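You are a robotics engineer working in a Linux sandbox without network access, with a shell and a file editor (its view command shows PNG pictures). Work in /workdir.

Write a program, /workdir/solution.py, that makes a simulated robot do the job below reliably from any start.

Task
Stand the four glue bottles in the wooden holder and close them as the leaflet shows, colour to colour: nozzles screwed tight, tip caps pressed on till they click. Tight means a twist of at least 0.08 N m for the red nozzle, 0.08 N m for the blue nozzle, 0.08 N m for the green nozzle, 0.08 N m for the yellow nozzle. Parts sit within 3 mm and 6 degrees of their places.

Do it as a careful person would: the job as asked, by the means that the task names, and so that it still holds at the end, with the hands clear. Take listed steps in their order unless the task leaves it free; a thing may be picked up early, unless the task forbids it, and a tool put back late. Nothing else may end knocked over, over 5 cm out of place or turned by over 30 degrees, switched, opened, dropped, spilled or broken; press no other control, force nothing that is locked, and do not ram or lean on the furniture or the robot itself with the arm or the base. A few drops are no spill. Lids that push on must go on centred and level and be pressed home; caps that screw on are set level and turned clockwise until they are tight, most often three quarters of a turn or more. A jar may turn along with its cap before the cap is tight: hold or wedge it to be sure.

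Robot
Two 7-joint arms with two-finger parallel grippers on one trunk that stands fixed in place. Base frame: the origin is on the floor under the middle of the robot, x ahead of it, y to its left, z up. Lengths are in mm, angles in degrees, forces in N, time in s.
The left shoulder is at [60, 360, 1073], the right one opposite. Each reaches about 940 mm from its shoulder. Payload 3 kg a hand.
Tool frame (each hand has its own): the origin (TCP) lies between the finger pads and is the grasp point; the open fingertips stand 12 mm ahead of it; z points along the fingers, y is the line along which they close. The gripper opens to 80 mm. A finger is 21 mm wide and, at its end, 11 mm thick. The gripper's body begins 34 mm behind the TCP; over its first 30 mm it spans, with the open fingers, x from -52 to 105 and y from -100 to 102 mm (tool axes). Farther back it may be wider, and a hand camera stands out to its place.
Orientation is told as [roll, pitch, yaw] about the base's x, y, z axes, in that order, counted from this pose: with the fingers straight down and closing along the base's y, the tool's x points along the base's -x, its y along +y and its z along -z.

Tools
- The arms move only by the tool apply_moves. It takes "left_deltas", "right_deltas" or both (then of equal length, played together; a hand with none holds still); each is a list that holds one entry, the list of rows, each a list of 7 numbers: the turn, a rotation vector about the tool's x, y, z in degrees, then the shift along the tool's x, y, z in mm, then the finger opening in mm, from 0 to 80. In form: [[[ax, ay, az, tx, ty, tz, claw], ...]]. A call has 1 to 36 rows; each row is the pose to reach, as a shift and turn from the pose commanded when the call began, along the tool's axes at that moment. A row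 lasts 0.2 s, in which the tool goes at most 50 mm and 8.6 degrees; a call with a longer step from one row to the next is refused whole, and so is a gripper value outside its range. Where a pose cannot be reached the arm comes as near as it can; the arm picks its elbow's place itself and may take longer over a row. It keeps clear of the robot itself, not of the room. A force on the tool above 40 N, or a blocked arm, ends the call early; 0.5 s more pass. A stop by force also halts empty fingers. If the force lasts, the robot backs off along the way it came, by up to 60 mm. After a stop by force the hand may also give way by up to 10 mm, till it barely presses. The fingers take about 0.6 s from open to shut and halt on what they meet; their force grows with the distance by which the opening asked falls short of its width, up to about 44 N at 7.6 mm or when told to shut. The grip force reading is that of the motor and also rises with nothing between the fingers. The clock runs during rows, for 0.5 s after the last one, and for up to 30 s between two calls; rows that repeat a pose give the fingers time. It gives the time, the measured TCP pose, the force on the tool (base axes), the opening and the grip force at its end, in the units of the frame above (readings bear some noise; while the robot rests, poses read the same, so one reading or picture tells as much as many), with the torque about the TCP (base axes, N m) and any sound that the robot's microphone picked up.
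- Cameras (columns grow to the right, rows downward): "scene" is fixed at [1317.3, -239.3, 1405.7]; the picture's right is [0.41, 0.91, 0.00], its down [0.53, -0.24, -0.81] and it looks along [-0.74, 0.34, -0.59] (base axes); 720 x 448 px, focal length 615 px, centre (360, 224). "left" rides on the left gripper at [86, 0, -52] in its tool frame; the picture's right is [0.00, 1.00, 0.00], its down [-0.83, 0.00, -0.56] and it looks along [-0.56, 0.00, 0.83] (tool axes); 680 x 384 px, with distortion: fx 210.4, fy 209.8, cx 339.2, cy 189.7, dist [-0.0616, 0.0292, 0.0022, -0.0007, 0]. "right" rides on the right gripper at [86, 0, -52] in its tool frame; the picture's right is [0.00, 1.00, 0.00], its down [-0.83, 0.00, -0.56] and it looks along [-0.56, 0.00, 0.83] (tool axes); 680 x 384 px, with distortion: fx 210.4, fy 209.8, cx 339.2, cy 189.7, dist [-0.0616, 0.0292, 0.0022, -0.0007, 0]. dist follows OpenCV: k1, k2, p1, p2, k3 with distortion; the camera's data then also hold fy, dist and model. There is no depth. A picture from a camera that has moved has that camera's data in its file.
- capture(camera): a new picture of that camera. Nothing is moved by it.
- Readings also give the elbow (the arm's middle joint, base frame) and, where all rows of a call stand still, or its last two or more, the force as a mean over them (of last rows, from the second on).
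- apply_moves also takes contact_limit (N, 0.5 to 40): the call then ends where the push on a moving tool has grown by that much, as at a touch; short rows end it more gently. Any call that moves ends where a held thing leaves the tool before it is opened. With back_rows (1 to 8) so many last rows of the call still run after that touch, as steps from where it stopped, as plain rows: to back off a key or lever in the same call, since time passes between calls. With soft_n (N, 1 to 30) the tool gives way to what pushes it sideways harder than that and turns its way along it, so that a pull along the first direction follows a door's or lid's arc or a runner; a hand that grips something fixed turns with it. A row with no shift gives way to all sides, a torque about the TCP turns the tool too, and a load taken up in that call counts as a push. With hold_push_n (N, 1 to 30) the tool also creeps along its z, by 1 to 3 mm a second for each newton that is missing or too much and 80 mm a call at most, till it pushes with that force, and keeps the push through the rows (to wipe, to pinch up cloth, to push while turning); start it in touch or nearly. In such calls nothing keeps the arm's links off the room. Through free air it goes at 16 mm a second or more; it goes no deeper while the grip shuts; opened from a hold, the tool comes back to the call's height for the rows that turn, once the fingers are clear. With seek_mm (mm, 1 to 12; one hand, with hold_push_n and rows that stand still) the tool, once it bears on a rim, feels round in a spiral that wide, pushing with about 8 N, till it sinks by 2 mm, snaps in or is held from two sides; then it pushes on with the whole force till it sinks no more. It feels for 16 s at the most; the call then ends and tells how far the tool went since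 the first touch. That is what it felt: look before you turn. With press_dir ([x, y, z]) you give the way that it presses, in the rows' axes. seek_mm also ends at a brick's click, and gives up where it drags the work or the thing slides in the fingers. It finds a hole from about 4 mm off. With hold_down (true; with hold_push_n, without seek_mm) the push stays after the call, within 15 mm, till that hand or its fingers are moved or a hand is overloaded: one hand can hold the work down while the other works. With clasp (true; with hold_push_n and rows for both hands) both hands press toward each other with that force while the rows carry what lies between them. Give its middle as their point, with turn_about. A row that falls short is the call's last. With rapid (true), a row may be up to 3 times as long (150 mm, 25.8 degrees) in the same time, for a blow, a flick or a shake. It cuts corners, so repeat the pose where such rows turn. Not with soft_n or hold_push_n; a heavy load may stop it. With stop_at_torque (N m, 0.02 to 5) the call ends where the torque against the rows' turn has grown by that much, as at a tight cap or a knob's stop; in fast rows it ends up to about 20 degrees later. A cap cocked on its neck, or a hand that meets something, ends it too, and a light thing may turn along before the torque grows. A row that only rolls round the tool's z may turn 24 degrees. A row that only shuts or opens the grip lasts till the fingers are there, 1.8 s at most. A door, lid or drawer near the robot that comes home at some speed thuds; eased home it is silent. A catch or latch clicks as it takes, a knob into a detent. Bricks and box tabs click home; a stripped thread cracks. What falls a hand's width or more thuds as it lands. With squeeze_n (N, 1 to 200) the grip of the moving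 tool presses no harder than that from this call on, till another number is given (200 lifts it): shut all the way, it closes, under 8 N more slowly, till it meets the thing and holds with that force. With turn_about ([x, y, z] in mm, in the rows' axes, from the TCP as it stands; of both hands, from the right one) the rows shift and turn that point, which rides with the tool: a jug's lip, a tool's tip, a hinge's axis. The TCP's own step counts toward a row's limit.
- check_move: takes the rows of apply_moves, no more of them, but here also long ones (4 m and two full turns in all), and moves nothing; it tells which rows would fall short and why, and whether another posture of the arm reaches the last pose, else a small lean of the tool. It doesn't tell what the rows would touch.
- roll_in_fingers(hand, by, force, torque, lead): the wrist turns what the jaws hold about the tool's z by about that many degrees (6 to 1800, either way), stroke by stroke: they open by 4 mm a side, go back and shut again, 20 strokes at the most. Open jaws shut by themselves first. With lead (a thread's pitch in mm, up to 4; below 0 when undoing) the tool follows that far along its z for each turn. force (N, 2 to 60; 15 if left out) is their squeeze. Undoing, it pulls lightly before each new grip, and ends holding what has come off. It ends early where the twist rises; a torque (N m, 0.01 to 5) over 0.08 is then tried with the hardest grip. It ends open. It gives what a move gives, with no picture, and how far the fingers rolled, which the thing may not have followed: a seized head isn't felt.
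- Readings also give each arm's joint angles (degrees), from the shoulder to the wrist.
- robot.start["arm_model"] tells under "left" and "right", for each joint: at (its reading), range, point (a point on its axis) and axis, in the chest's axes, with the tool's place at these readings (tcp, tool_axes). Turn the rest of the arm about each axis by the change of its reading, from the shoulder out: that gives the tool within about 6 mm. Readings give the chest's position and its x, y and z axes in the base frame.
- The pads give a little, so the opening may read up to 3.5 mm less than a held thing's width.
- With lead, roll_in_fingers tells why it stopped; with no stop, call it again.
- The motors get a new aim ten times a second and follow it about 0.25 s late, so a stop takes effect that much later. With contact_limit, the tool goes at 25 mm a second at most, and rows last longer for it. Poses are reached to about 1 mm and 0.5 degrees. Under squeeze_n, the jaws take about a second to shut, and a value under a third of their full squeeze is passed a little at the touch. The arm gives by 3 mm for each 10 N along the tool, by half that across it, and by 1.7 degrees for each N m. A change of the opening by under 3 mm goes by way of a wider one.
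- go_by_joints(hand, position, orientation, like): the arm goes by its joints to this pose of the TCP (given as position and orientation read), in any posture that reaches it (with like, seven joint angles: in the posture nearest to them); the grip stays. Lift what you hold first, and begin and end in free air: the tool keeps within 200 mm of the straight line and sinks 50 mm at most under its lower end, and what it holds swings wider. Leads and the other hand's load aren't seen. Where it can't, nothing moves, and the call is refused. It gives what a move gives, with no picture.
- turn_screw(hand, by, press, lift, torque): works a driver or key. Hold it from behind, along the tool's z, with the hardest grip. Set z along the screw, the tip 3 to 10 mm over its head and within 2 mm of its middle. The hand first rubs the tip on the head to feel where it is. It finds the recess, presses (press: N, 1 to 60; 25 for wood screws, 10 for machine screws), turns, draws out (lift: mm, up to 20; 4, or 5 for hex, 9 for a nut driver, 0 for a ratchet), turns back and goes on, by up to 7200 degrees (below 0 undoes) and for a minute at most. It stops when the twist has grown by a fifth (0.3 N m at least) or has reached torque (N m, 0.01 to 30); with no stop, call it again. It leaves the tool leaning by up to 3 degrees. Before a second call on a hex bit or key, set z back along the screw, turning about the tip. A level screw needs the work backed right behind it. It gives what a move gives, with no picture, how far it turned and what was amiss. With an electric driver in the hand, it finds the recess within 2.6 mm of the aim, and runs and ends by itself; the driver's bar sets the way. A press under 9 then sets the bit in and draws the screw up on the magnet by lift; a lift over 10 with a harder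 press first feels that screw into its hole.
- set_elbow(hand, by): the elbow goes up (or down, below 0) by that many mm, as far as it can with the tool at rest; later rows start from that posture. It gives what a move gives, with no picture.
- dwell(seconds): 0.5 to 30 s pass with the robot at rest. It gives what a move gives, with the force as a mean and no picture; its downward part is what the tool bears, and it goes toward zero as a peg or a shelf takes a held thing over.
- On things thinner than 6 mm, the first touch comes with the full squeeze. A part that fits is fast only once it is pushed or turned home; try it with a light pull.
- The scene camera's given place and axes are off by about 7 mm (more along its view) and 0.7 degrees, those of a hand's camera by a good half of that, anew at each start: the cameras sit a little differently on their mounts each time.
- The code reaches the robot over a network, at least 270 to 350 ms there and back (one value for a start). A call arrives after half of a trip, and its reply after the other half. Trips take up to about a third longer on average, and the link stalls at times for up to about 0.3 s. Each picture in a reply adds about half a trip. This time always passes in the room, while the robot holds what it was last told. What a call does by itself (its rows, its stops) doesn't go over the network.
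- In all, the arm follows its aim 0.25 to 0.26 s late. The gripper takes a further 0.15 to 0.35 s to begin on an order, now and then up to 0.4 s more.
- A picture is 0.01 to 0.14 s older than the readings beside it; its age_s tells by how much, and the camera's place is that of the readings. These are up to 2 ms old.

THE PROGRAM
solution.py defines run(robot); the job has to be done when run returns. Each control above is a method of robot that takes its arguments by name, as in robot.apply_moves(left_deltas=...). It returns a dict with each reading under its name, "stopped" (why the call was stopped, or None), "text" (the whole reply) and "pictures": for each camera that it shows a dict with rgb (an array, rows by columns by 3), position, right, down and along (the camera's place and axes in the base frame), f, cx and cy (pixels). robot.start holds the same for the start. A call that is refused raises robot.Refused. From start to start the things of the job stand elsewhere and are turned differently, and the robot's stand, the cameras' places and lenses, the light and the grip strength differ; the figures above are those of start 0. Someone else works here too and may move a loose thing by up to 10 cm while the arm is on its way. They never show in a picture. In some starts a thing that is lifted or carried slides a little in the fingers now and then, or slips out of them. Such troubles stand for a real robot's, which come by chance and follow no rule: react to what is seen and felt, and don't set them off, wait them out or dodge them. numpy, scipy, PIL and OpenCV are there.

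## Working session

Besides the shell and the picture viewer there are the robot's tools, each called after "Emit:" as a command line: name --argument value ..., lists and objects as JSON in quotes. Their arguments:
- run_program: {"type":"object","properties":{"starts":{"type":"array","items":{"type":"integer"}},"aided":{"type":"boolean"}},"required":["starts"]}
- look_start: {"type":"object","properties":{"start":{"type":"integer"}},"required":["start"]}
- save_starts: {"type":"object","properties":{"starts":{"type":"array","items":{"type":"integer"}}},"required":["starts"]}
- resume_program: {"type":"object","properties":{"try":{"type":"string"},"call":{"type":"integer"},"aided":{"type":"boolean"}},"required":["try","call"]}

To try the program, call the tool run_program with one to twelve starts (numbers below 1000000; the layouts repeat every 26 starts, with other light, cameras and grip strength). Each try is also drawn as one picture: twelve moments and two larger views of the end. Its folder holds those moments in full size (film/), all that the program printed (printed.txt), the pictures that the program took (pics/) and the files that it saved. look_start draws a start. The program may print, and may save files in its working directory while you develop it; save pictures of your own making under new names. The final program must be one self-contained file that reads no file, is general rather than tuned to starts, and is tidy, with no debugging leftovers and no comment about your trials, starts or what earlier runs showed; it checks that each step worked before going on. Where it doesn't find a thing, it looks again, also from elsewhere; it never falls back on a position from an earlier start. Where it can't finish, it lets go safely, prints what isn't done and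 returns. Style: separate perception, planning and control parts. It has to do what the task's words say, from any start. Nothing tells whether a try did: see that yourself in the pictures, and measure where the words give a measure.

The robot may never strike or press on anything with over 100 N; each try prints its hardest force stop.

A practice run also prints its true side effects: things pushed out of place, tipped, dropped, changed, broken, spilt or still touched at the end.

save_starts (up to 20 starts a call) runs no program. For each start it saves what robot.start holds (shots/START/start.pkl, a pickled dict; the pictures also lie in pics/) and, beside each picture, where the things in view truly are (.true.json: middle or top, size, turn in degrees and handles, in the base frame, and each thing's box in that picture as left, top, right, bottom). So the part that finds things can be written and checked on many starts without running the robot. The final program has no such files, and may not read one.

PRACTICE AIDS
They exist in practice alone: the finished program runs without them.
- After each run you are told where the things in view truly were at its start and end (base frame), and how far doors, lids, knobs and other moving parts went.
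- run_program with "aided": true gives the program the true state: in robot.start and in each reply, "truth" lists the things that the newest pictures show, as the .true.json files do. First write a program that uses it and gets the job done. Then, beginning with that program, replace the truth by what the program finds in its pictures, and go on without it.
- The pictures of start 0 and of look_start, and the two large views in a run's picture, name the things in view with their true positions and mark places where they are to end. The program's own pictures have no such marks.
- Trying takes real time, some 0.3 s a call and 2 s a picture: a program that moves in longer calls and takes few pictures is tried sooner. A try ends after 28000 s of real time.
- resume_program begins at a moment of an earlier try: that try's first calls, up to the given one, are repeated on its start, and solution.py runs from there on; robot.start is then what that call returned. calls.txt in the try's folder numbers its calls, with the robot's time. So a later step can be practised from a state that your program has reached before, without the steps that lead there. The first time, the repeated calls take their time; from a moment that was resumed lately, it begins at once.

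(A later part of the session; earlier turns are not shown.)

```bash
cd /workdir; cat src/i_plan.py src/j_agenda.py
```

```text
# ======================================================================================================================
# Planning: room for the hand, grasps and routes
# ======================================================================================================================

GRIP_HEIGHT = {BOTTLE: 86.0, NOZZLE: 16.5, CAP: 16.0}
GRIP_GAP = 15.0
LEAST_GAP = 1.5
AWKWARD = 4.0
HEADROOM = 45.0
# The hand's body in the tool's frame. Boxes: the palm, the block behind it, the camera's bracket and the camera.
HAND_BOXES = (((-33, -101, -140), (33, 102, -34)), ((-54, -17, -98), (-33, 17, -44)),
              ((33, -15, -100), (80, 15, -55)), ((80, -15, -100), (105, 15, -47)))
HAND_BALLS = (((0.0, -53.8, -72.7), 50.5), ((0.0, 52.8, -79.7), 50.5))


@lru_cache(maxsize=None)
def hand_points(opening):
    """Points all over the hand's surface, in the tool's frame."""
    points = [circle(48.0, 30) + z * UP for z in range(-280, -90, 12)]
    for low, high in HAND_BOXES:
        axes = [np.linspace(a, b, (b - a) // 9 + 2) for a, b in zip(low, high)]
        grid = np.stack(np.meshgrid(*axes), -1).reshape(-1, 3)
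        points.append(grid[((grid == low) | (grid == high)).any(1)])
    for (middle, radius), angle in itertools.product(HAND_BALLS, np.radians(np.arange(-40, 91, 10))):
        points.append(circle(radius * np.cos(angle), int(36 * np.cos(angle)) + 1) + radius * np.sin(angle) * UP + middle)
    for solid in finger_solids(opening):
        points += [np.linspace(a, b, 5) for a, b in itertools.combinations(solid.corners, 2)]
    return np.unique(np.vstack(points).round(), axis=0)


class Room:
    """What the hand has to stay clear of. Each solid reaches down to the table, so the way up is always free."""

    def __init__(self, solids, table):
        self.solids = [solid.down_to(table) for solid in solids]
        self.bounds = np.reshape([(solid.corners.min(0), solid.corners.max(0)) for solid in self.solids], (-1, 2, 3))

    def clearance(self, points, radius=0.0):
        """The gap, up to 20 mm, between the nearest solid and balls round the points."""
        gap, points = 20.0 + radius, np.asfortranarray(points)
        apart = np.maximum(self.bounds[:, 0] - points.max(0), points.min(0) - self.bounds[:, 1]).max(1)
        for k in np.argsort(apart):
            if gap <= max(apart[k], 0.0):
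                break
            near = ((points > self.bounds[k, 0] - gap) & (points < self.bounds[k, 1] + gap)).all(1)
            gap = self.solids[k].distance(points[near]).min(initial=gap)
        return float(gap - radius)


@dataclass
class Grasp:
    """A hand pose round a part, the part's width between the fingers, and how much less sure the hold is."""
    pose: HandPose
    width: float
    cost: float

    @property
    def opening(self):
        return float(min(round(self.width + GRIP_GAP), 80))


@dataclass
class Move:
    """A way to carry a part: the arm, the grasp, and the seats that the part can then be put on."""
    part: Part
    arm: object
    grasp: Grasp
    seats: list
    cost: float


@dataclass
class Drag:
    """A way to drag a part over the table: the arm, its pose on top of the part, and the shift."""
    arm: object
    pose: HandPose
    shift: np.ndarray


def grip_lines(part, step):
    """Level lines square to the part's axis: their heights on the axis, headings, the widths there, and costs."""
    axes, size = part.frame.R, part.shape.size
    across = heading(axes[:, 2]) + 90
    if part.shape is not BOTTLE and abs(axes[2, 2]) > 0.97:
        height = GRIP_HEIGHT[part.shape] if axes[2, 2] > 0 else 6.0
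        return [(height, line, size[0], 0.0) for line in np.arange(0.0, 180.0, 2 * step)]
    if part.shape is not BOTTLE:
        return [(9.0, across, size[0], 0.0), (18.0, across, size[0], 0.5)]
    if not part.fallen:
        return [(GRIP_HEIGHT[BOTTLE], heading(axes[:, 1]), size[1], 0.0), (78.0, heading(axes[:, 0]), size[0], 3.0)]
    sides = [k for k in (0, 1) if abs(axes[2, k]) < 0.3]
    return [(103.5, across, NECK_WIDTH, 4.0)] + [(height, heading(axes[:, k]), size[k], cost) for k in sides
                                                 for height, cost in ((74.0, 0.0), (52.0, 0.5), (24.0, 1.5))]


def grasps(part, table, step):
    """The ways, step degrees apart, to take the part from above. Those like one that has failed cost more."""
    tilts = np.arange(-30.0, 53.0, step)
    for (height, line, width, cost), side, tilt in itertools.product(grip_lines(part, step), (-90, 90), tilts):
        lowest = table + 2.5 + FINGERTIP * np.cos(np.radians(tilt)) + 9 * abs(np.sin(np.radians(tilt)))
        point = part.frame((0.0, 0.0, height))
        pose = HandPose(point, line + side, tilt).at_height(max(point[2], lowest))
        unlike = [np.linalg.norm([*(pose.p - failed.p), wrap(pose.yaw - failed.yaw), 2 * (tilt - failed.tilt)])
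                  for failed in part.failed_grasps]
        yield Grasp(pose, width, cost + 0.04 * abs(tilt) + 5 * ramp(np.array(unlike), 50.0, 0.0).sum())


def standing_tilt(held):
    """The hand's tilt at which the held part (its frame in the tool's) is upright."""
    return float(np.degrees(np.arctan2(held.R[0, 2], -held.R[2, 2])))


def holding(held, seat, yaw):
    """The hand's pose at this yaw that stands the held part upright on the seat."""
    pose = HandPose(np.zeros(3), yaw, standing_tilt(held))
    return pose.shifted(seat.p - pose.frame(held.p))


def placings(shape, held, seat):
    """The hand's poses that put the held part on the seat. A seat with a level z is a place to lay it on the table."""
    if seat.lean > 45:
        poses = []
        for tilt in wrap(standing_tilt(held) + np.array([-90.0, 90.0])):
            axis = HandPose(np.zeros(3), 0.0, tilt).frame.R @ held.R[:, 2]
            pose = HandPose(np.zeros(3), heading(seat.R[:, 2]) - heading(axis), tilt)
            lying = resting(shape, pose.frame.R @ held.R, seat.p[2])
            poses.append(pose.shifted(seat.p * (1, 1, 0) + lying.p - pose.frame(held.p)))
        return poses
    if shape is BOTTLE:
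        yaws = seat.yaw - (holding(held, seat, 0.0).frame @ held).yaw + np.array([0.0, 180.0])
    else:
        yaws = seat.yaw + np.arange(0.0, 360.0, 30.0)
    return [holding(held, seat, yaw) for yaw in yaws]


class Planner:
    """Chooses how one part is taken and set down."""

    def __init__(self, scene, part, solids=None):
        self.scene, self.part = scene, part
        base = scene.base(part) if part.shape is CAP and solids is None else None
        self.solids = solids or scene.solids(part, base)
        self.room = Room(self.solids + scene.boards, scene.table)
        self.heaps = Room(scene.heaps, scene.table)
        self.base = Room(base.solids if base else [], scene.table)

    def supposing(self, frame):
        """The planner for the part if it were at this frame."""
        return Planner(self.scene, Part(self.part.shape, self.part.colour, frame), self.solids)

    def pose_cost(self, chain, pose, opening, held=None):
        """How tight and how strained the pose is; infinite if the hand does not fit or the arm does not reach."""
        if not chain.may_reach(pose):
            return np.inf
        hand, table = hand_points(opening), self.scene.table
        points = pose.frame(hand)
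        gap = self.room.clearance(points)
        if gap < LEAST_GAP or min(self.base.clearance(points), points[:, 2].min() - table) < LEAST_GAP:
            return np.inf
        if held and any(solid.distance(held.inverse(hand[hand[:, 2] > -70])).min() < LEAST_GAP
                        for solid in self.part.shape.solids):
            return np.inf
        joints = chain.solve(pose)
        if chain.spare(joints) < 0:
            return np.inf
        balls = chain.wrist_balls(joints)
        gap = min(gap, self.room.clearance(balls, WRIST_RADIUS), balls[:, 2].min() - WRIST_RADIUS - table)
        if gap < LEAST_GAP:
            return np.inf
        return (3 * ramp(gap, 15.0, 0.0) ** 2 + 3 * ramp(chain.spare(joints), 30.0, 0.0) ** 2
                + 2 * ramp(self.heaps.clearance(points), 8.0, -8.0))

    def placing(self, chain, held, opening, seats, yaw):
        """The cheapest way (cost, seat, pose) to put the held part on one of the seats, coming from this yaw."""
        best = (np.inf, None, None)
        for number, seat in enumerate(seats):
            steepest = 92.0 if self.scene.on_table(seat) else 55.0
            options = [chain.wound(pose) for pose in placings(self.part.shape, held, seat) if abs(pose.tilt) < steepest]
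            for pose in sorted(options, key=lambda pose: abs(pose.yaw - yaw)):
                cost = 0.1 * number + 0.002 * abs(pose.yaw - yaw) + 0.02 * abs(pose.tilt)
                if cost < best[0]:
                    cost += self.pose_cost(chain, pose, opening, held)
                    best = min(best, (cost, seat, pose), key=FIRST)
        return best

    def carrying(self, arms, seats=None, steps=(7.5, 2.5)):
        """The cheapest move onto one of the seats, or without seats the cheapest grasp. The first arm is preferred."""
        best, onward = Move(self.part, None, None, seats, np.inf), {}
        for step in steps:
            for grasp in sorted(grasps(self.part, self.scene.table, step), key=lambda grasp: grasp.cost):
                held = grasp.pose.frame.inverse @ self.part.frame
                hold = (*(held.p / 4).round(), round(standing_tilt(held) / 2),
                        *(held.R[1] * (self.part.shape is BOTTLE)).round())
                for number, arm in enumerate(arms):
                    pose = arm.chain.wound(grasp.pose)
                    cost = grasp.cost + 0.4 * number + 0.001 * abs(pose.yaw - arm.pose.yaw)
                    if cost + onward.get((arm, hold), 0.0) < best.cost:
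                        cost += self.pose_cost(arm.chain, pose, grasp.opening, held)
                        if seats is not None and cost < best.cost and (arm, hold) not in onward:
                            onward[arm, hold] = self.placing(arm.chain, held, grasp.opening, seats, pose.yaw)[0]
                        cost += onward.get((arm, hold), 0.0)
                        if cost < best.cost:
                            best = Move(self.part, arm, grasp, seats, cost)
            if best.cost < AWKWARD + 2 * (seats is not None):
                break
        return best

    def next_move(self, arms, aside):
        """The move that gets the part farthest: onto its seat, else upright onto the table, else to lie better."""
        def choices():
            if not aside:
                yield [self.scene.seat(self.part, SET)]
            if self.carrying(arms).arm:
                yield self.free_seats()
                if self.part.fallen:
                    yield from self.lying_seats(arms)

        moves = (self.carrying(arms, seats) for seats in choices() if seats)
        return next((move for move in moves if move.arm), None)

    def adjusted(self, move, before):
        """The move's grasp, now that the part is seen a little off its frame before; None if that no longer fits."""
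        now, pose, chain = self.part.frame, move.grasp.pose, move.arm.chain
        spin = heading((now.R @ before.R.T)[:, 0])
        grasp = Grasp(HandPose(now(before.inverse(pose.p)), pose.yaw + spin, pose.tilt), move.grasp.width, 0.0)
        held = grasp.pose.frame.inverse @ now
        return grasp if self.pose_cost(chain, chain.wound(grasp.pose), grasp.opening, held) < np.inf else None

    def from_above(self, arms, point, opening, shift=0.0, tilts=(0.0,)):
        """The arm and the pose that suit work at this point best, also all along a shift from it; or None."""
        best = (np.inf, None)
        for tilt, (number, arm), wrist in itertools.product(tilts, enumerate(arms), range(-150, 61, 15)):
            pose = HandPose(point, arm.chain.azimuth(point) + arm.chain.sense * wrist, tilt)
            cost = 0.4 * number + 0.004 * abs(wrist + 45) + 0.1 * abs(tilt)
            shares = np.linspace(0, 1, int(np.ceil(np.linalg.norm(shift) / 30)) + 1)
            for share in shares:
                if cost < best[0]:
                    cost += self.pose_cost(arm.chain, pose.shifted(share * shift), opening) / len(shares)
            best = min(best, (cost, (arm, pose)), key=FIRST)
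        return best[1]

    def slides(self):
        """The shifts by which the part can slide over the table without meeting anything."""
        scene, frame, table = self.scene, self.part.frame, self.scene.known_table
        surface, middle = frame(self.part.shape.seams[::5]), frame(self.part.shape.middle)
        rooms = [Room([solid], scene.table) for solid in self.solids + scene.boards + scene.heaps]
        gaps = [min(room.clearance(surface), 5.0) - 1.0 for room in rooms]

        def free(shift):
            return (table.distance(middle + shift) <= max(table.distance(middle), 0.0)
                    and all(room.clearance(surface + shift) > gap for room, gap in zip(rooms, gaps)))

        for way in circle(1.0, 16) @ turn("z", heading(frame.R[:, 2])).T:
            yield from itertools.takewhile(free, np.outer(np.arange(15.0, 151.0, 15.0), way))

    def dragging(self, arms):
        """A way to drag a lying bottle, with the shut fingertips on top of it, to where it can be taken; or None."""
        frame, shape, drags = self.part.frame, self.part.shape, []
        touch = frame(shape.middle) * (1, 1, 0) + (frame(shape.seams)[:, 2].max() + FINGERTIP) * UP

        def cost(shift):
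            toppling = 6 * self.part.on_edge * abs(unit(shift) @ frame.R[:, 1])
            grasping = self.supposing(frame.shifted(shift)).carrying(arms, None, (15.0,)).cost
            return grasping + toppling + 0.02 * np.linalg.norm(shift)

        for total, shift in sorted(((cost(shift), shift) for shift in self.slides()), key=FIRST):
            if total < np.inf and len(drags) < 4 and all(np.linalg.norm(shift - drag.shift) > 25 for drag in drags):
                choice = self.from_above(arms, touch, 0.0, shift, (0.0, -20.0, 20.0, -35.0, 35.0))
                drags += [Drag(*choice, shift)] if choice else []
        useful = (drag for drag in drags if self.supposing(frame.shifted(drag.shift)).next_move(arms, False))
        return next(itertools.chain(useful, drags), None)

    def free_spots(self):
        """Places on the bare table: roomy ones near the robot first, away from any other part that has fallen."""
        scene, table, chosen = self.scene, self.scene.known_table, []
        xs, ys, _ = (np.arange(low, high, 15.0) for low, high in zip(table.corners.min(0), table.corners.max(0)))
        spots = np.array([(x, y, scene.table) for x in xs for y in ys])
        fixed, anything = (np.min([solid.distance(spots + 3 * UP) for solid in solids], axis=0) for solids in
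                           (scene.holder.solids + scene.boards, self.room.solids + self.heaps.solids))
        hardship = (np.linalg.norm(spots[:, :2] - (450.0, 0.0), axis=1) - 4 * np.minimum(fixed, 80.0)
                    - 6 * np.minimum(anything, 55.0) + 4 * np.maximum(table.distance(spots), -25.0))
        for other in scene.parts.values():
            if other.fallen and other is not self.part:
                hardship += 8 * np.maximum(200.0 - np.linalg.norm(spots - other.frame(other.shape.middle), axis=1), 0.0)
        free = (table.distance(spots) < 0) & (anything > self.part.shape.size[0] / 2 + 13)
        for spot in spots[free][np.argsort(hardship[free])]:
            if len(chosen) < 10 and all(np.linalg.norm(other - spot) > 50 for other in chosen):
                chosen.append(spot)
        return chosen

    def free_seats(self):
        """Frames in which the part could stand on the bare table."""
        yaws = self.scene.holder.frame.yaw + np.array([90.0, 0.0] if self.part.shape is BOTTLE else [0.0])
        return [Frame.upright(*spot[:2], self.scene.table, yaw) for spot in self.free_spots() for yaw in yaws]

    def lying_seats(self, arms):
        """Lists of ways to lay a fallen part from which it could be stood up: easily, spot by spot, then at all."""
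        shape, standing, awkward = self.part.shape, self.free_seats(), []
        roll = turn("z", 90 * self.part.on_edge)
        for spot in self.free_spots():
            easy = []
            for yaw in np.arange(0.0, 360.0, 45.0):
                lying = resting(shape, turn("z", yaw) @ turn("x", 90) @ roll, self.scene.table)
                frame = lying.shifted((spot - lying(shape.middle)) * (1, 1, 0))
                if min(room.clearance(frame(shape.seams[::7])) for room in (self.room, self.heaps)) > 8:
                    cost = self.supposing(frame).carrying(arms, standing, (7.5,)).cost
                    if cost < np.inf:
                        seat = Frame(frame.p * (1, 1, 0) + self.scene.table * UP, frame.R)
                        (easy if cost < AWKWARD + 3 else awkward).append(seat)
            yield easy
        yield awkward


def route(scene, chain, start, goal, load=()):
    """Poses high over all that stands on the table, from above the start to above the goal.

    The arm can go by its joints from each to the next. load holds the corners of what the hand carries.
    """
    points = np.vstack([hand_points(80.0)[::5], (0.0, 0.0, 15.0), *load])
    goal, boards = chain.wound(goal), Room(scene.boards, scene.table)
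    poses = [start.towards(goal, share) for share in np.linspace(0, 1, 7)]
    unseen = scene.table + BOTTLE.size[2] + (0.0 if load else HOLDER_SIZE[2])
    top = max(unseen, *(solid.corners[:, 2].max() for solid in scene.solids()))
    height = top + HEADROOM + max(-(points @ pose.frame.R.T)[:, 2].min() for pose in poses)
    poses = [pose.at_height(max(pose.p[2], height)) for pose in poses]
    anchor = chain.shoulder + 450.0 * unit((scene.holder.frame.p - chain.shoulder) * (1, 1, 0))

    def clear(frame):
        return frame(points)[:, 2].min() > top + HEADROOM / 2 and boards.clearance(frame(points)) > 12

    def drawn_in(pose):
        options = (pose.shifted(share * (anchor - pose.p) * (1, 1, 0)) for share in np.linspace(0, 1, 8))
        return next((option for option in options if chain.ease(option) > 3 and clear(option.frame)), pose)

    def legs(first, last):
        ends = chain.solve(poses[first]), chain.solve(poses[last])
        if last - first == 1 or all(end is not None for end in ends) and all(
                clear(chain.forward(joints)[0]) for joints in np.linspace(*ends, 9)[1:-1]):
            return [poses[last]]
        middle = (first + last) // 2
        poses[middle] = drawn_in(poses[middle])
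        return legs(first, middle) + legs(middle, last)

    return [poses[0], *legs(0, len(poses) - 1)]


def viewing_poses(scene, chain, point):
    """Hand poses, clear of everything, from which a place on the table is seen from different sides."""
    boards = Room(scene.boards, scene.table)
    for wrist, height in ((0, 200), (-170, 190), (-85, 210), (80, 190), (-40, 280), (-130, 280)):
        yaw = chain.azimuth(point) + chain.sense * wrist
        above = HandPose(point * (1, 1, 0) + turn("z", yaw) @ (-75.0, 0.0, scene.table + height), yaw, 5.0)
        inward = unit((scene.holder.frame.p - point) * (1, 1, 0))
        options = (chain.nearest_easy(above.shifted(distance * inward)) for distance in (0, 50, 100))
        yield from itertools.islice(
            (pose for pose in options if pose and boards.clearance(pose.frame(hand_points(80.0))) > 15), 1)


# ======================================================================================================================
# Planning: the order of the work
# ======================================================================================================================

MOST_SETBACKS = 8
MOST_SEARCHES = 3
MOST_DETOURS = 3


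class Agenda:
    """Keeps to the leaflet's order: all bottles, then all nozzles, then all tip caps.

    In between it has lost parts looked for, and parts moved aside that the full holder would wall in.
    """

    def __init__(self, scene, arms):
        self.scene, self.arms = scene, arms
        self.later_costs, self.detours = {}, []

    def later_cost(self, part):
        """How hard it will be to grasp a loose part when its turn comes and the holder is full."""
        if (part, part.frame) not in self.later_costs:
            solids = self.scene.holder.solids
            for other in self.scene.parts.values():
                if other.stage > part.stage:
                    solids += other.solids
                elif other is not part:
                    solids += [solid.at(self.scene.home(other)) for solid in other.shape.solids]
            self.later_costs[part, part.frame] = Planner(self.scene, part, solids).carrying(self.arms).cost
        return self.later_costs[part, part.frame]

    def easier_now(self, part):
        return Planner(self.scene, part).carrying(self.arms).cost < self.later_cost(part) - 1.0

    def can_move(self, part, *without):
        return Planner(self.scene, part, self.scene.solids(part, *without)).next_move(self.arms, False) is not None

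    def can_drag(self, part, *without):
        return (part.shape is BOTTLE and part.fallen and self.detours.count(part) < MOST_DETOURS
                and Planner(self.scene, part, self.scene.solids(part, *without)).dragging(self.arms) is not None)

    def make_room(self, part):
        """For a part that cannot be moved as it lies: to drag it clear, or to move aside what hems it in; or None."""
        if self.can_drag(part):
            return "drag", part
        others = [other for other in self.scene.parts.values()
                  if other is not part and other.frame and self.detours.count(other) < MOST_DETOURS
                  and not (other.placed and (other.shape is not BOTTLE or self.scene.parts[NOZZLE, other.colour].placed))
                  and np.linalg.norm(other.frame.p - part.frame.p) < 300
                  and Planner(self.scene, other).next_move(self.arms, True)]
        others.sort(key=lambda other: np.linalg.norm(other.frame.p - part.frame(part.shape.middle)))
        for possible in (self.can_move, self.can_drag):
            if others and possible(part, *others):
                return next(("move_aside", other) for count, other in enumerate(others, 1)
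                            if possible(part, *others[:count]))
        return None

    def next_step(self):
        """What to do next and with which part; None if there is nothing more to try."""
        scene = self.scene
        undone = [part for part in scene.parts.values()
                  if not part.done and part.setbacks < MOST_SETBACKS and part.vain_searches < MOST_SEARCHES]
        due = [part for part in undone if scene.base(part) is None or scene.base(part).done]
        if not due:
            return None
        for part in undone:
            if part.frame is None and part.vain_searches < MOST_SEARCHES - 1:
                return "seek", part
        stage = min(part.stage for part in due)
        walled_in = [part for part in undone if part.shape is not BOTTLE and part.frame and not part.placed
                     and self.later_cost(part) > AWKWARD]

        def urgency(part):
            distances = [np.linalg.norm(part.frame.p - other.frame.p) for other in walled_in if part.frame]
            return part.setbacks - 3 * (part.fallen or part.placed), min(distances, default=0.0)

        queue = sorted((part for part in due if part.stage == stage), key=urgency)
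        for part in queue:
            if part.frame and not part.placed and not self.can_move(part):
                detour = self.make_room(part)
                if detour is None:
                    continue
            else:
                detour = next((("move_aside", other) for other in walled_in if other.stage > stage and not part.fallen
                               and self.detours.count(other) < 2 and self.easier_now(other)), None)
            if detour:
                self.detours.append(detour[1])
            return detour or ("assemble", part)
        return "assemble", queue[0]
```

```bash
cd /workdir; cat src/k_arm.py src/z_job.py
```

```text
# ======================================================================================================================
# Control: moving one arm
# ======================================================================================================================

MOST_ROWS = 36


class Trouble(Exception):
    """A step did not work."""


class Refusal(Trouble):
    """The robot would not begin a move."""


class Arm:
    """One arm. It keeps track of the commanded pose, from which the robot counts each call's rows."""

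    def __init__(self, robot, hand):
        self.robot, self.hand, self.reply = robot, hand, robot.start
        chest = Frame(np.array(robot.start["chest position"], float), np.array(robot.start["chest axes"], float).T)
        self.chain = Chain(robot.start["arm_model"][hand], chest)
        self.mount = Mount(robot.start["pictures"][hand], self.tool)
        self.first_view = View(robot.start["pictures"][hand], self.mount, self.tool, self.opening)
        self.commanded = self.tool
        self.claw = float(np.clip(round(self.opening), 0, 80))
        self.sounds = ""

    def read(self, name):
        return np.array(self.reply[f"{self.hand}_{name}"], float)

    @property
    def tool(self):
        return Frame(self.read("position"), turn("xyz", self.read("orientation")) @ TOOL_DOWN)

    @property
    def opening(self):
        return float(self.read("opening"))

    @property
    def pose(self):
        return self.chain.wound(HandPose.nearest(self.commanded), self.read("joint angles")[6])

    def call(self, tool, **arguments):
        """Calls one of the robot's tools that move, and keeps its readings and what was heard."""
        try:
            self.reply = tool(**arguments)
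        except self.robot.Refused as refusal:
            raise Refusal(f"the robot refused a move of the {self.hand} hand ({refusal})") from refusal
        self.sounds += f"{self.reply.get('heard') or ''} "

    def play(self, frames, **options):
        """Runs through these tool frames, one a row. Gives the reason if the robot stopped early."""
        for first in range(0, len(frames), MOST_ROWS):
            batch = frames[first:first + MOST_ROWS]
            changes = [(self.commanded.inverse @ frame).change for frame in batch]
            rows = [[*map(float, change[3:]), *map(float, change[:3]), float(self.claw)] for change in changes]
            self.call(self.robot.apply_moves, **{f"{self.hand}_deltas": [rows]}, **options)
            if self.reply["stopped"]:
                self.commanded = self.tool
                return self.reply["stopped"]
            self.commanded = batch[-1]
        return None

    def glide(self, *goals, step=40.0, **options):
        """Moves along straight legs through the poses, slowing down at the end of the last."""
        frames, here = [], self.pose
        for number, goal in enumerate(goals, 1):
            goal = self.chain.wound(goal)
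            rows = max(np.linalg.norm(goal.p - here.p) / step,
                       np.hypot(goal.yaw - here.yaw, goal.tilt - here.tilt) / 8.0, 1e-3)
            shares = np.arange(1, np.ceil(rows) + 1) / np.ceil(rows)
            if number == len(goals) and step > 10 and rows > 0.2:
                shares = np.r_[shares[:-1], 1 - np.array([0.4, 0.1, 0.0]) / np.ceil(rows)]
            frames += [here.towards(goal, share).frame for share in shares]
            here = goal
        return self.play(frames, **options)

    def go(self, *goals, **options):
        """A move through free air, which has to arrive."""
        self.glide(*goals, **options)
        self.check_arrival(goals[-1].frame)

    def check_arrival(self, frame):
        miss = (self.tool.inverse @ frame).change
        if self.reply["stopped"] or np.linalg.norm(miss[:3]) > 8 or np.linalg.norm(miss[3:]) > 3:
            self.commanded = self.tool
            raise Trouble(f"the {self.hand} hand did not arrive ({self.reply['stopped'] or 'out of reach'})")

    def swing(self, goal):
        """A long move by the joints, which ends with the elbow up."""
        joints = self.chain.solve(goal)
        if joints is None:
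            self.go(goal)
        else:
            self.go_by_joints(goal.frame, joints, 2)

    def go_by_joints(self, frame, joints, halvings):
        """Where the robot refuses the move, it is made in halves, and in the end in a straight leg."""
        orientation = Rotation.from_matrix(frame.R @ TOOL_DOWN).as_euler("xyz", degrees=True)
        try:
            self.call(self.robot.go_by_joints, hand=self.hand, position=frame.p.tolist(),
                      orientation=orientation.tolist(), like=joints.tolist())
            self.commanded = frame
            self.check_arrival(frame)
        except Refusal:
            if not halvings:
                self.go(HandPose.nearest(frame))
                return
            middle = (self.read("joint angles") + joints) / 2
            self.go_by_joints(self.chain.forward(middle)[0], middle, halvings - 1)
            self.go_by_joints(frame, joints, halvings - 1)

    def settle(self, pose, tolerance):
        """Goes to the pose, and comes down to it afresh while the hand reads too far to one side."""
        self.go(pose, step=8.0)
        for _ in range(4):
            if np.linalg.norm((self.tool.p - pose.p)[:2]) < tolerance:
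                break
            self.go(pose.shifted(2.5 * UP), pose, step=1.3)

    def lower(self, z, step, force):
        """Goes straight down to this height or to a touch. Tells whether it was stopped."""
        return bool(self.glide(self.pose.at_height(z), step=step, contact_limit=force))

    def rise(self, by, step=15.0):
        self.go(self.pose.shifted(by * UP), step=step)

    def jaws(self, opening, **options):
        """Opens or shuts the fingers and waits until they are still."""
        self.claw = opening
        self.play([self.commanded], **options)
        if opening and abs(self.opening - opening) > 3:
            self.wait()

    def wait(self):
        self.play([self.commanded] * 3)

    def roll(self, degrees, **options):
        """Turns what is between the fingers, stroke by stroke. Gives the reason why it stopped."""
        self.call(self.robot.roll_in_fingers, hand=self.hand, by=degrees, **options)
        self.commanded, self.claw = self.tool, float(np.clip(round(self.opening), 0, 80))
        return self.reply["stopped"] or ""

    def look(self):
        picture = self.robot.capture(camera=self.hand)["pictures"][self.hand]
        return View(picture, self.mount, self.tool, self.opening)


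# ======================================================================================================================
# The job
# ======================================================================================================================

MOST_STEPS = 120
# A step may also fail in its sums, as with a picture that shows next to nothing.
FAILURES = (Trouble, ValueError, RuntimeError, cv2.error)


def work_through(worker, agenda):
    for skill, part in itertools.islice(iter(agenda.next_step, None), MOST_STEPS):
        try:
            getattr(worker, skill)(part)
        except FAILURES as trouble:
            print(f"Setback: {trouble}.")
            part.setbacks += 1
            worker.recover()


def run(robot):
    worker = Worker(robot)
    try:
        worker.survey()
        agenda = Agenda(worker.scene, worker.arms)
        work_through(worker, agenda)
        worker.inspect()
        work_through(worker, agenda)
    except FAILURES as trouble:
        print(f"Stopped: {trouble}.")
    finally:
        worker.draw_back()
    left = [str(part) for part in worker.scene.parts.values() if not part.done] if worker.scene else ["everything"]
    print(f"Not done: {', '.join(left)}." if left else "All four bottles stand closed in the holder.")
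```

```bash
cd /workdir; cat src/m_skills.py
```

```text
# ======================================================================================================================
# Control: the skills
# ======================================================================================================================

SQUEEZE = {BOTTLE: 30.0, NOZZLE: 30.0, CAP: 200.0}
SEATED = {BOTTLE: 9.0, NOZZLE: 2.5, CAP: 6.0}
TOUCH = 5.0
TIGHT_TWIST = 0.15
LOOK_HEIGHT = 45.0
# How far the hand is sent past the touch for dragging; the arm gives, and presses with about 8 N.
DRAG_PRESS = 7.0
# Offsets from a seat that are tried in turn, across the closing line of the fingers and along it.
NUDGES = ((0, 0), (1.2, 0), (-1.2, 0), (0, 1.2), (0, -1.2), (2.5, 0), (-2.5, 0))
# Places in the holder's frame round which a lost part is looked for.
SEARCH_PLACES = ((0, 0), (-130, -110), (130, -110), (130, 130), (-130, 130), (330, -80), (330, 120))


@dataclass
class Load:
    """A part between the fingers: its frame in the tool's, and the grasp that took it."""
    arm: Arm
    part: Part
    held: Frame
    grasp: Grasp

    @property
    def gripped(self):
        """Whether the fingers stand as wide as the grasp has them."""
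        return self.grasp.width - 5.0 < self.arm.opening < self.grasp.width + 4.0

    @property
    def present(self):
        """Whether the fingers hold anything at all."""
        return self.arm.opening > 2.5

    @property
    def frame(self):
        return self.arm.tool @ self.held


class Worker:
    """Both arms at work in the scene. The first of them works, while the other rests out of its way."""

    def __init__(self, robot):
        self.arms = [Arm(robot, hand) for hand in HANDS]
        self.scene = self.move = self.load = None

    # ---- getting about

    def take_turn(self, arm):
        if arm is not self.arms[0]:
            self.park(self.arms[0])
            self.arms.reverse()

    def park(self, arm):
        if self.scene:
            self.travel(arm, arm.chain.rest)
        else:
            arm.swing(arm.chain.rest)

    def travel(self, arm, goal):
        load = [self.load.held(solid.corners) for solid in self.load.part.shape.solids] if self.load else []
        above, *others = route(self.scene, arm.chain, arm.pose, goal, load)
        if above.p[2] > arm.pose.p[2] + 1:
            arm.go(above)
        for pose in others:
            arm.swing(pose)
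        if others[-1].p[2] > goal.p[2] or abs(arm.opening - arm.claw) > 3 and not self.load:
            arm.go(goal)

    # ---- looking

    def survey(self):
        """Finds the holder, the cameras' mounts and everything on the table."""
        views = [arm.first_view for arm in self.arms]
        holder = self.first_sight(views)
        self.park(self.arms[1])
        for arm in list(self.arms):
            self.take_turn(arm)
            for pose in survey_poses(arm.chain, holder):
                with suppress(Trouble):
                    arm.swing(pose)
                    views.append(arm.look())
        holder = calibrate(views)
        if holder is None:
            raise Trouble("the holder does not show from close by")
        self.scene = Scene(holder, views)

    def first_sight(self, views):
        """A rough pose of the holder, from the pictures at hand or else from new ones high over the table."""
        spotted = list(filter(None, map(spot_holder, views)))
        for arm, ahead, yaw in itertools.product(list(self.arms), (450.0, 620.0), (0.0, -90.0)):
            if spotted:
                break
            self.park(self.arms[1])
            self.take_turn(arm)
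            arm.swing(HandPose(arm.chain.shoulder * (1, 0.2, 1) + (ahead, 0.0, 40.0), arm.chain.sense * yaw))
            spotted = list(filter(None, [spot_holder(arm.look())]))
        if not spotted:
            raise Trouble("the holder is nowhere to be seen")
        return max(spotted, key=lambda found: found[1].agreement)[0]

    def look_round(self, point, count):
        """Pictures of a place from several sides."""
        arm = min(self.arms, key=lambda arm: np.linalg.norm(arm.chain.shoulder - point) - 60 * (arm is self.arms[0]))
        self.take_turn(arm)
        arm.claw, views = 80.0, []
        for pose in itertools.islice(viewing_poses(self.scene, arm.chain, point), count):
            self.travel(arm, pose)
            views.append(arm.look())
        return views

    def seek(self, part):
        """Finds a part whose place is not known: where it was last, then all round the holder."""
        scene, best = self.scene, (0.0, None)
        places = [] if part.last_place is None else [part.last_place]
        for place in places + [scene.holder.frame((x, y, 0.0)) for x, y in SEARCH_PLACES]:
            views = self.look_round(place, 4)
            if views and scene.find_on_seat(part, views):
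                return
            best = max(best, scene.best_pose(part, views, place, 280.0, fallen=True), key=FIRST)
            part.frame = best[1] if best[0] > SURELY_SEEN else None
            scene.follow_moved(views, part)
            if part.frame:
                break
        part.frame = best[1]
        if part.frame is None:
            part.vain_searches += 1
            raise Trouble(f"the {part} is nowhere to be seen")
        scene.map_surroundings()

    def inspect(self):
        """A last look at the closed bottles. A cap that does not show on its nozzle counts as not done."""
        views = self.look_round(self.scene.holder.frame.p, 2)
        for part in self.scene.parts.values():
            if views and part.shape is CAP and part.done and not self.scene.is_seated(part, views):
                part.forget()

    # ---- taking and setting down

    def take(self, part, aside):
        """Picks the part up, after a look from just above it. Gives the seats that the grasp was chosen for."""
        for _ in range(4):
            self.move = move = Planner(self.scene, part).next_move(self.arms, aside)
            if move is None:
                if not aside:
                    part.forget()
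                raise Trouble(f"there is no way to grasp the {part}")
            self.take_turn(move.arm)
            move.arm.claw = move.grasp.opening
            self.travel(move.arm, move.grasp.pose.shifted(LOOK_HEIGHT * UP))
            view, before = move.arm.look(), part.frame
            confirmed = self.scene.confirm(part, view)
            if not confirmed and not self.scene.find(part, [view], before.p, 130.0):
                part.forget()
                raise Trouble(f"the {part} is not where it was seen")
            self.scene.follow_moved([view], part)
            grasp = Planner(self.scene, part).adjusted(move, before) if confirmed else None
            if grasp:
                self.grip(move.arm, part, grasp)
                return move.seats
        raise Trouble(f"the {part} does not stay where it was seen")

    def grip(self, arm, part, grasp):
        """From just above the part: down round it, shut the fingers, and lift."""
        arm.settle(grasp.pose.shifted((LOOK_HEIGHT - 8) * UP), 1.2)
        if arm.lower(grasp.pose.p[2], 3.0, TOUCH) and arm.tool.p[2] > grasp.pose.p[2] + 2.5:
            raise Trouble(f"the hand met something over the {part}")
        held = arm.tool.inverse @ part.frame
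        arm.jaws(0.0, squeeze_n=SQUEEZE[part.shape])
        off_centre = held((0.0, 0.0, held.inverse.p[2]))[1]
        self.load = Load(arm, part, held.shifted((0.0, -off_centre, 0.0)), grasp)
        part.forget()
        if not self.load.gripped:
            self.load = None
            arm.jaws(grasp.opening)
            raise Trouble(f"the fingers did not close on the {part}")
        arm.rise(20.0, step=8.0)

    def offer(self, seats, rim):
        """Carries the load to just over one of the seats, rim mm higher, and measures how it sits in the hand."""
        load, arm = self.load, self.load.arm
        for _ in range(3):
            planner = Planner(self.scene, load.part)
            _, seat, pose = planner.placing(arm.chain, load.held, load.grasp.opening, seats, arm.pose.yaw)
            if seat is None:
                raise Trouble(f"the {load.part} cannot be set down as it is held")
            hover = pose.shifted((rim + 16.0) * UP)
            if np.linalg.norm((arm.commanded.inverse @ hover.frame).change) < 25:
                arm.go(hover, step=8.0)
            else:
                self.travel(arm, hover)
            view = arm.look()
            held = self.scene.in_hand(load.part, load.held, view) if load.gripped else None
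            if held is None:
                raise Trouble(f"the {load.part} is not properly between the fingers")
            slid, load.held = (load.held.inverse @ held).change, held
            if np.linalg.norm(slid[3:5]) < 5 and np.linalg.norm(slid[:3]) < 8:
                return view, seat
        raise Trouble(f"the {load.part} keeps moving in the fingers")

    def pose_for(self, seat):
        """The hand's pose, nearest to its present one, that puts the load on the seat."""
        load, here = self.load, self.load.arm.pose
        return min(placings(load.part.shape, load.held, seat), key=lambda pose: abs(wrap(pose.yaw - here.yaw)))

    def set_on(self):
        """Sets the load on its seat and keeps hold of it."""
        load, arm, part, scene = self.load, self.load.arm, self.load.part, self.scene
        depth, arm.sounds, seat = RIM[part.shape] - SET[part.shape], "", None
        for nudge in NUDGES:
            view, _ = self.offer([scene.seat(part, SET)], depth)
            measured = scene.measure_seat(part, view)
            # A seat that is gone after a try has come up with the part, and has to go back down with it.
            caught, seat = measured is None, measured or seat
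            if seat is None:
                raise Trouble(f"the seat of the {part} is not as expected")
            pose = self.pose_for(seat)
            pose = pose.shifted(turn("z", pose.yaw) @ (*nudge, 0.0) * (not caught))
            arm.settle(pose.shifted((depth + 4.0) * UP), 0.5)
            arm.lower(pose.p[2] - 7.0, 1.5, TOUCH)
            if not load.gripped:
                raise Trouble(f"the {part} left the fingers")
            if "snap" in arm.sounds or load.frame.p[2] - seat.p[2] < SEATED[part.shape] + 2.5 * caught:
                part.frame, part.placed = seat, True
                return
            arm.rise(max(pose.p[2] + depth + 16.0 - arm.tool.p[2], 2.0), step=6.0)
        raise Trouble(f"the {part} does not go onto its seat")

    def put_down(self, seats):
        """Puts the load on one of these places on the table."""
        load, arm = self.load, self.load.arm
        _, seat = self.offer(seats, 0.0)
        pose = self.pose_for(seat)
        arm.go(pose.shifted(6.0 * UP), step=8.0)
        if not arm.lower(pose.p[2] - 8.0, 1.5, TOUCH):
            raise Trouble(f"the {load.part} did not meet the table")
        load.part.frame = seat if seat.lean < 45 else pose.frame @ load.held
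        self.let_go()

    def let_go(self):
        load, self.load, self.move = self.load, None, None
        load.arm.jaws(load.grasp.opening)
        load.arm.rise(LOOK_HEIGHT, step=10.0)

    # ---- closing

    def come_above(self, part, height, opening):
        """Brings an upright hand over a part on its seat. Gives the arm and its pose at this height of the part."""
        choice = Planner(self.scene, part).from_above(self.arms, part.frame((0.0, 0.0, height)), opening)
        if not choice:
            raise Trouble(f"no hand reaches the {part} from straight above")
        arm, pose = choice
        self.take_turn(arm)
        arm.claw = max(opening, 40.0)
        self.travel(arm, pose.at_height(part.frame.p[2] + GRIP_HEIGHT[part.shape] + LOOK_HEIGHT))
        self.check_seated(arm, part)
        return arm, HandPose(part.frame((0.0, 0.0, height)), pose.yaw)

    def check_seated(self, arm, part):
        if not self.scene.is_seated(part, [arm.look()]):
            part.forget()
            raise Trouble(f"the {part} does not show on its seat")

    def screw_tight(self, nozzle):
        """Turns a nozzle that sits on its neck until the twist says that it is tight."""
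        opening = float(round(NOZZLE.size[0] + GRIP_GAP))
        arm, pose = self.come_above(nozzle, GRIP_HEIGHT[NOZZLE], opening)
        arm.settle(pose.shifted(20.0 * UP), 0.6)
        if arm.lower(pose.p[2], 3.0, TOUCH):
            raise Trouble(f"the fingers met something beside the {nozzle}")
        stop = arm.roll(1100.0, force=20.0, torque=TIGHT_TWIST, lead=THREAD_LEAD)
        arm.jaws(opening)
        arm.rise(LOOK_HEIGHT)
        self.check_seated(arm, nozzle)
        if "torque" not in stop or self.scene.proud(nozzle) > 2.0:
            raise Trouble(f"the {nozzle} did not come tight")

    def press_held(self):
        """Presses the cap that the fingers hold onto its nozzle. Tells whether it clicked."""
        arm = self.load.arm
        for force in (14.0, 20.0):
            if "snap" not in arm.sounds:
                arm.lower(arm.tool.p[2] - 12.0, 1.0, force)
        return "snap" in arm.sounds

    def press_from_above(self, cap):
        """Presses a cap that sits on its nozzle home with the shut fingertips."""
        arm, pose = self.come_above(cap, CAP.size[2] + FINGERTIP, 0.0)
        arm.jaws(0.0, squeeze_n=15.0)
        arm.settle(pose.shifted(5.0 * UP), 0.8)
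        arm.lower(pose.p[2] - 14.0, 1.0, 22.0)
        arm.rise(LOOK_HEIGHT - 15.0)
        arm.jaws(40.0)
        self.check_seated(arm, cap)
        if self.scene.proud(cap) > 2.0:
            raise Trouble(f"the {cap} did not go home")

    # ---- whole steps

    def carry(self, part):
        """Takes the part to its seat or, where no grasp does for that, to a better place on the table."""
        seats = self.take(part, aside=False)
        if self.scene.on_table(seats[0]):
            self.put_down(seats)
            return
        self.set_on()
        clicked = part.shape is CAP and self.press_held()
        self.let_go()
        if part.shape is not NOZZLE:
            self.check_seated(self.arms[0], part)
        part.done = clicked

    def assemble(self, part):
        """Brings one part from wherever it is to its finished state."""
        if part.frame is None:
            self.seek(part)
        for _ in range(4):
            if not part.placed:
                self.carry(part)
        if not part.placed:
            raise Trouble(f"no grasp on the {part} does for its seat")
        if part.shape is NOZZLE:
            self.screw_tight(part)
        if part.shape is CAP and not part.done:
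            self.press_from_above(part)
        part.done = True

    def move_aside(self, part):
        """Takes a part from a place that the full holder would wall in, and puts it where there is room."""
        self.put_down(self.take(part, aside=True))

    def drag(self, part):
        """Drags a lying bottle clear, with the shut fingertips pressed on top of it. It is then looked for afresh."""
        drag = Planner(self.scene, part).dragging(self.arms)
        if drag is None:
            raise Trouble(f"there is no way to drag the {part}")
        arm = drag.arm
        self.take_turn(arm)
        arm.claw = 60.0
        self.travel(arm, drag.pose.shifted(LOOK_HEIGHT * UP))
        confirmed = self.scene.confirm(part, arm.look())
        part.forget(drag.pose.p + drag.shift / 2)
        if not confirmed:
            raise Trouble(f"the {part} is not where it was seen")
        arm.jaws(0.0, squeeze_n=15.0)
        if not arm.lower(drag.pose.p[2] - 20.0, 2.0, TOUCH) or arm.tool.p[2] > drag.pose.p[2] + 8.0:
            raise Trouble(f"the fingertips did not come down on the {part}")
        pressing = arm.pose.shifted(-DRAG_PRESS * UP)
        arm.glide(pressing, step=2.0)
        arm.glide(pressing.shifted(drag.shift), step=3.0, contact_limit=10.0)
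        arm.rise(LOOK_HEIGHT, step=8.0)

    # ---- after a trouble

    def recover(self):
        """Frees the hand without dropping what it holds, and lifts it clear.

        A grasp that failed is noted, and its part will be looked at afresh.
        """
        arm, load, move, self.move = self.arms[0], self.load, self.move, None
        if move:
            move.part.failed_grasps.append(move.grasp.pose)
            if move.part.frame and not move.part.placed:
                move.part.forget()
        arm.wait()
        for rescue in (self.stand_on_table, self.lower_to_table):
            if self.load and load.present and not load.part.placed:
                with suppress(Trouble):
                    rescue()
        with suppress(Trouble):
            if not self.load:
                arm.rise(LOOK_HEIGHT, step=10.0)
                return
            if not load.part.placed:
                load.part.forget(load.frame(load.part.shape.middle))
            self.let_go()

    def stand_on_table(self):
        self.load.arm.rise(20.0, step=8.0)
        self.put_down(Planner(self.scene, self.load.part).free_seats())

    def lower_to_table(self):
        """Lowers the load, however it is held, until it touches: over a free place if the arm gets there."""
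        load, arm = self.load, self.load.arm
        for spot in Planner(self.scene, load.part).free_spots():
            above = HandPose(spot + (load.part.shape.size[2] + 30.0) * UP, arm.pose.yaw)
            if Planner(self.scene, load.part).pose_cost(arm.chain, above.at_height(spot[2] + 25.0), 80.0) < np.inf:
                with suppress(Trouble):
                    self.travel(arm, above)
                break
        if load.present:
            arm.lower(self.scene.table + FINGERTIP, 2.0, TOUCH)

    def draw_back(self):
        """Lets go of whatever is still held, and takes the working hand away from the table."""
        with suppress(Trouble):
            if self.load:
                self.recover()
            self.park(self.arms[0])
```

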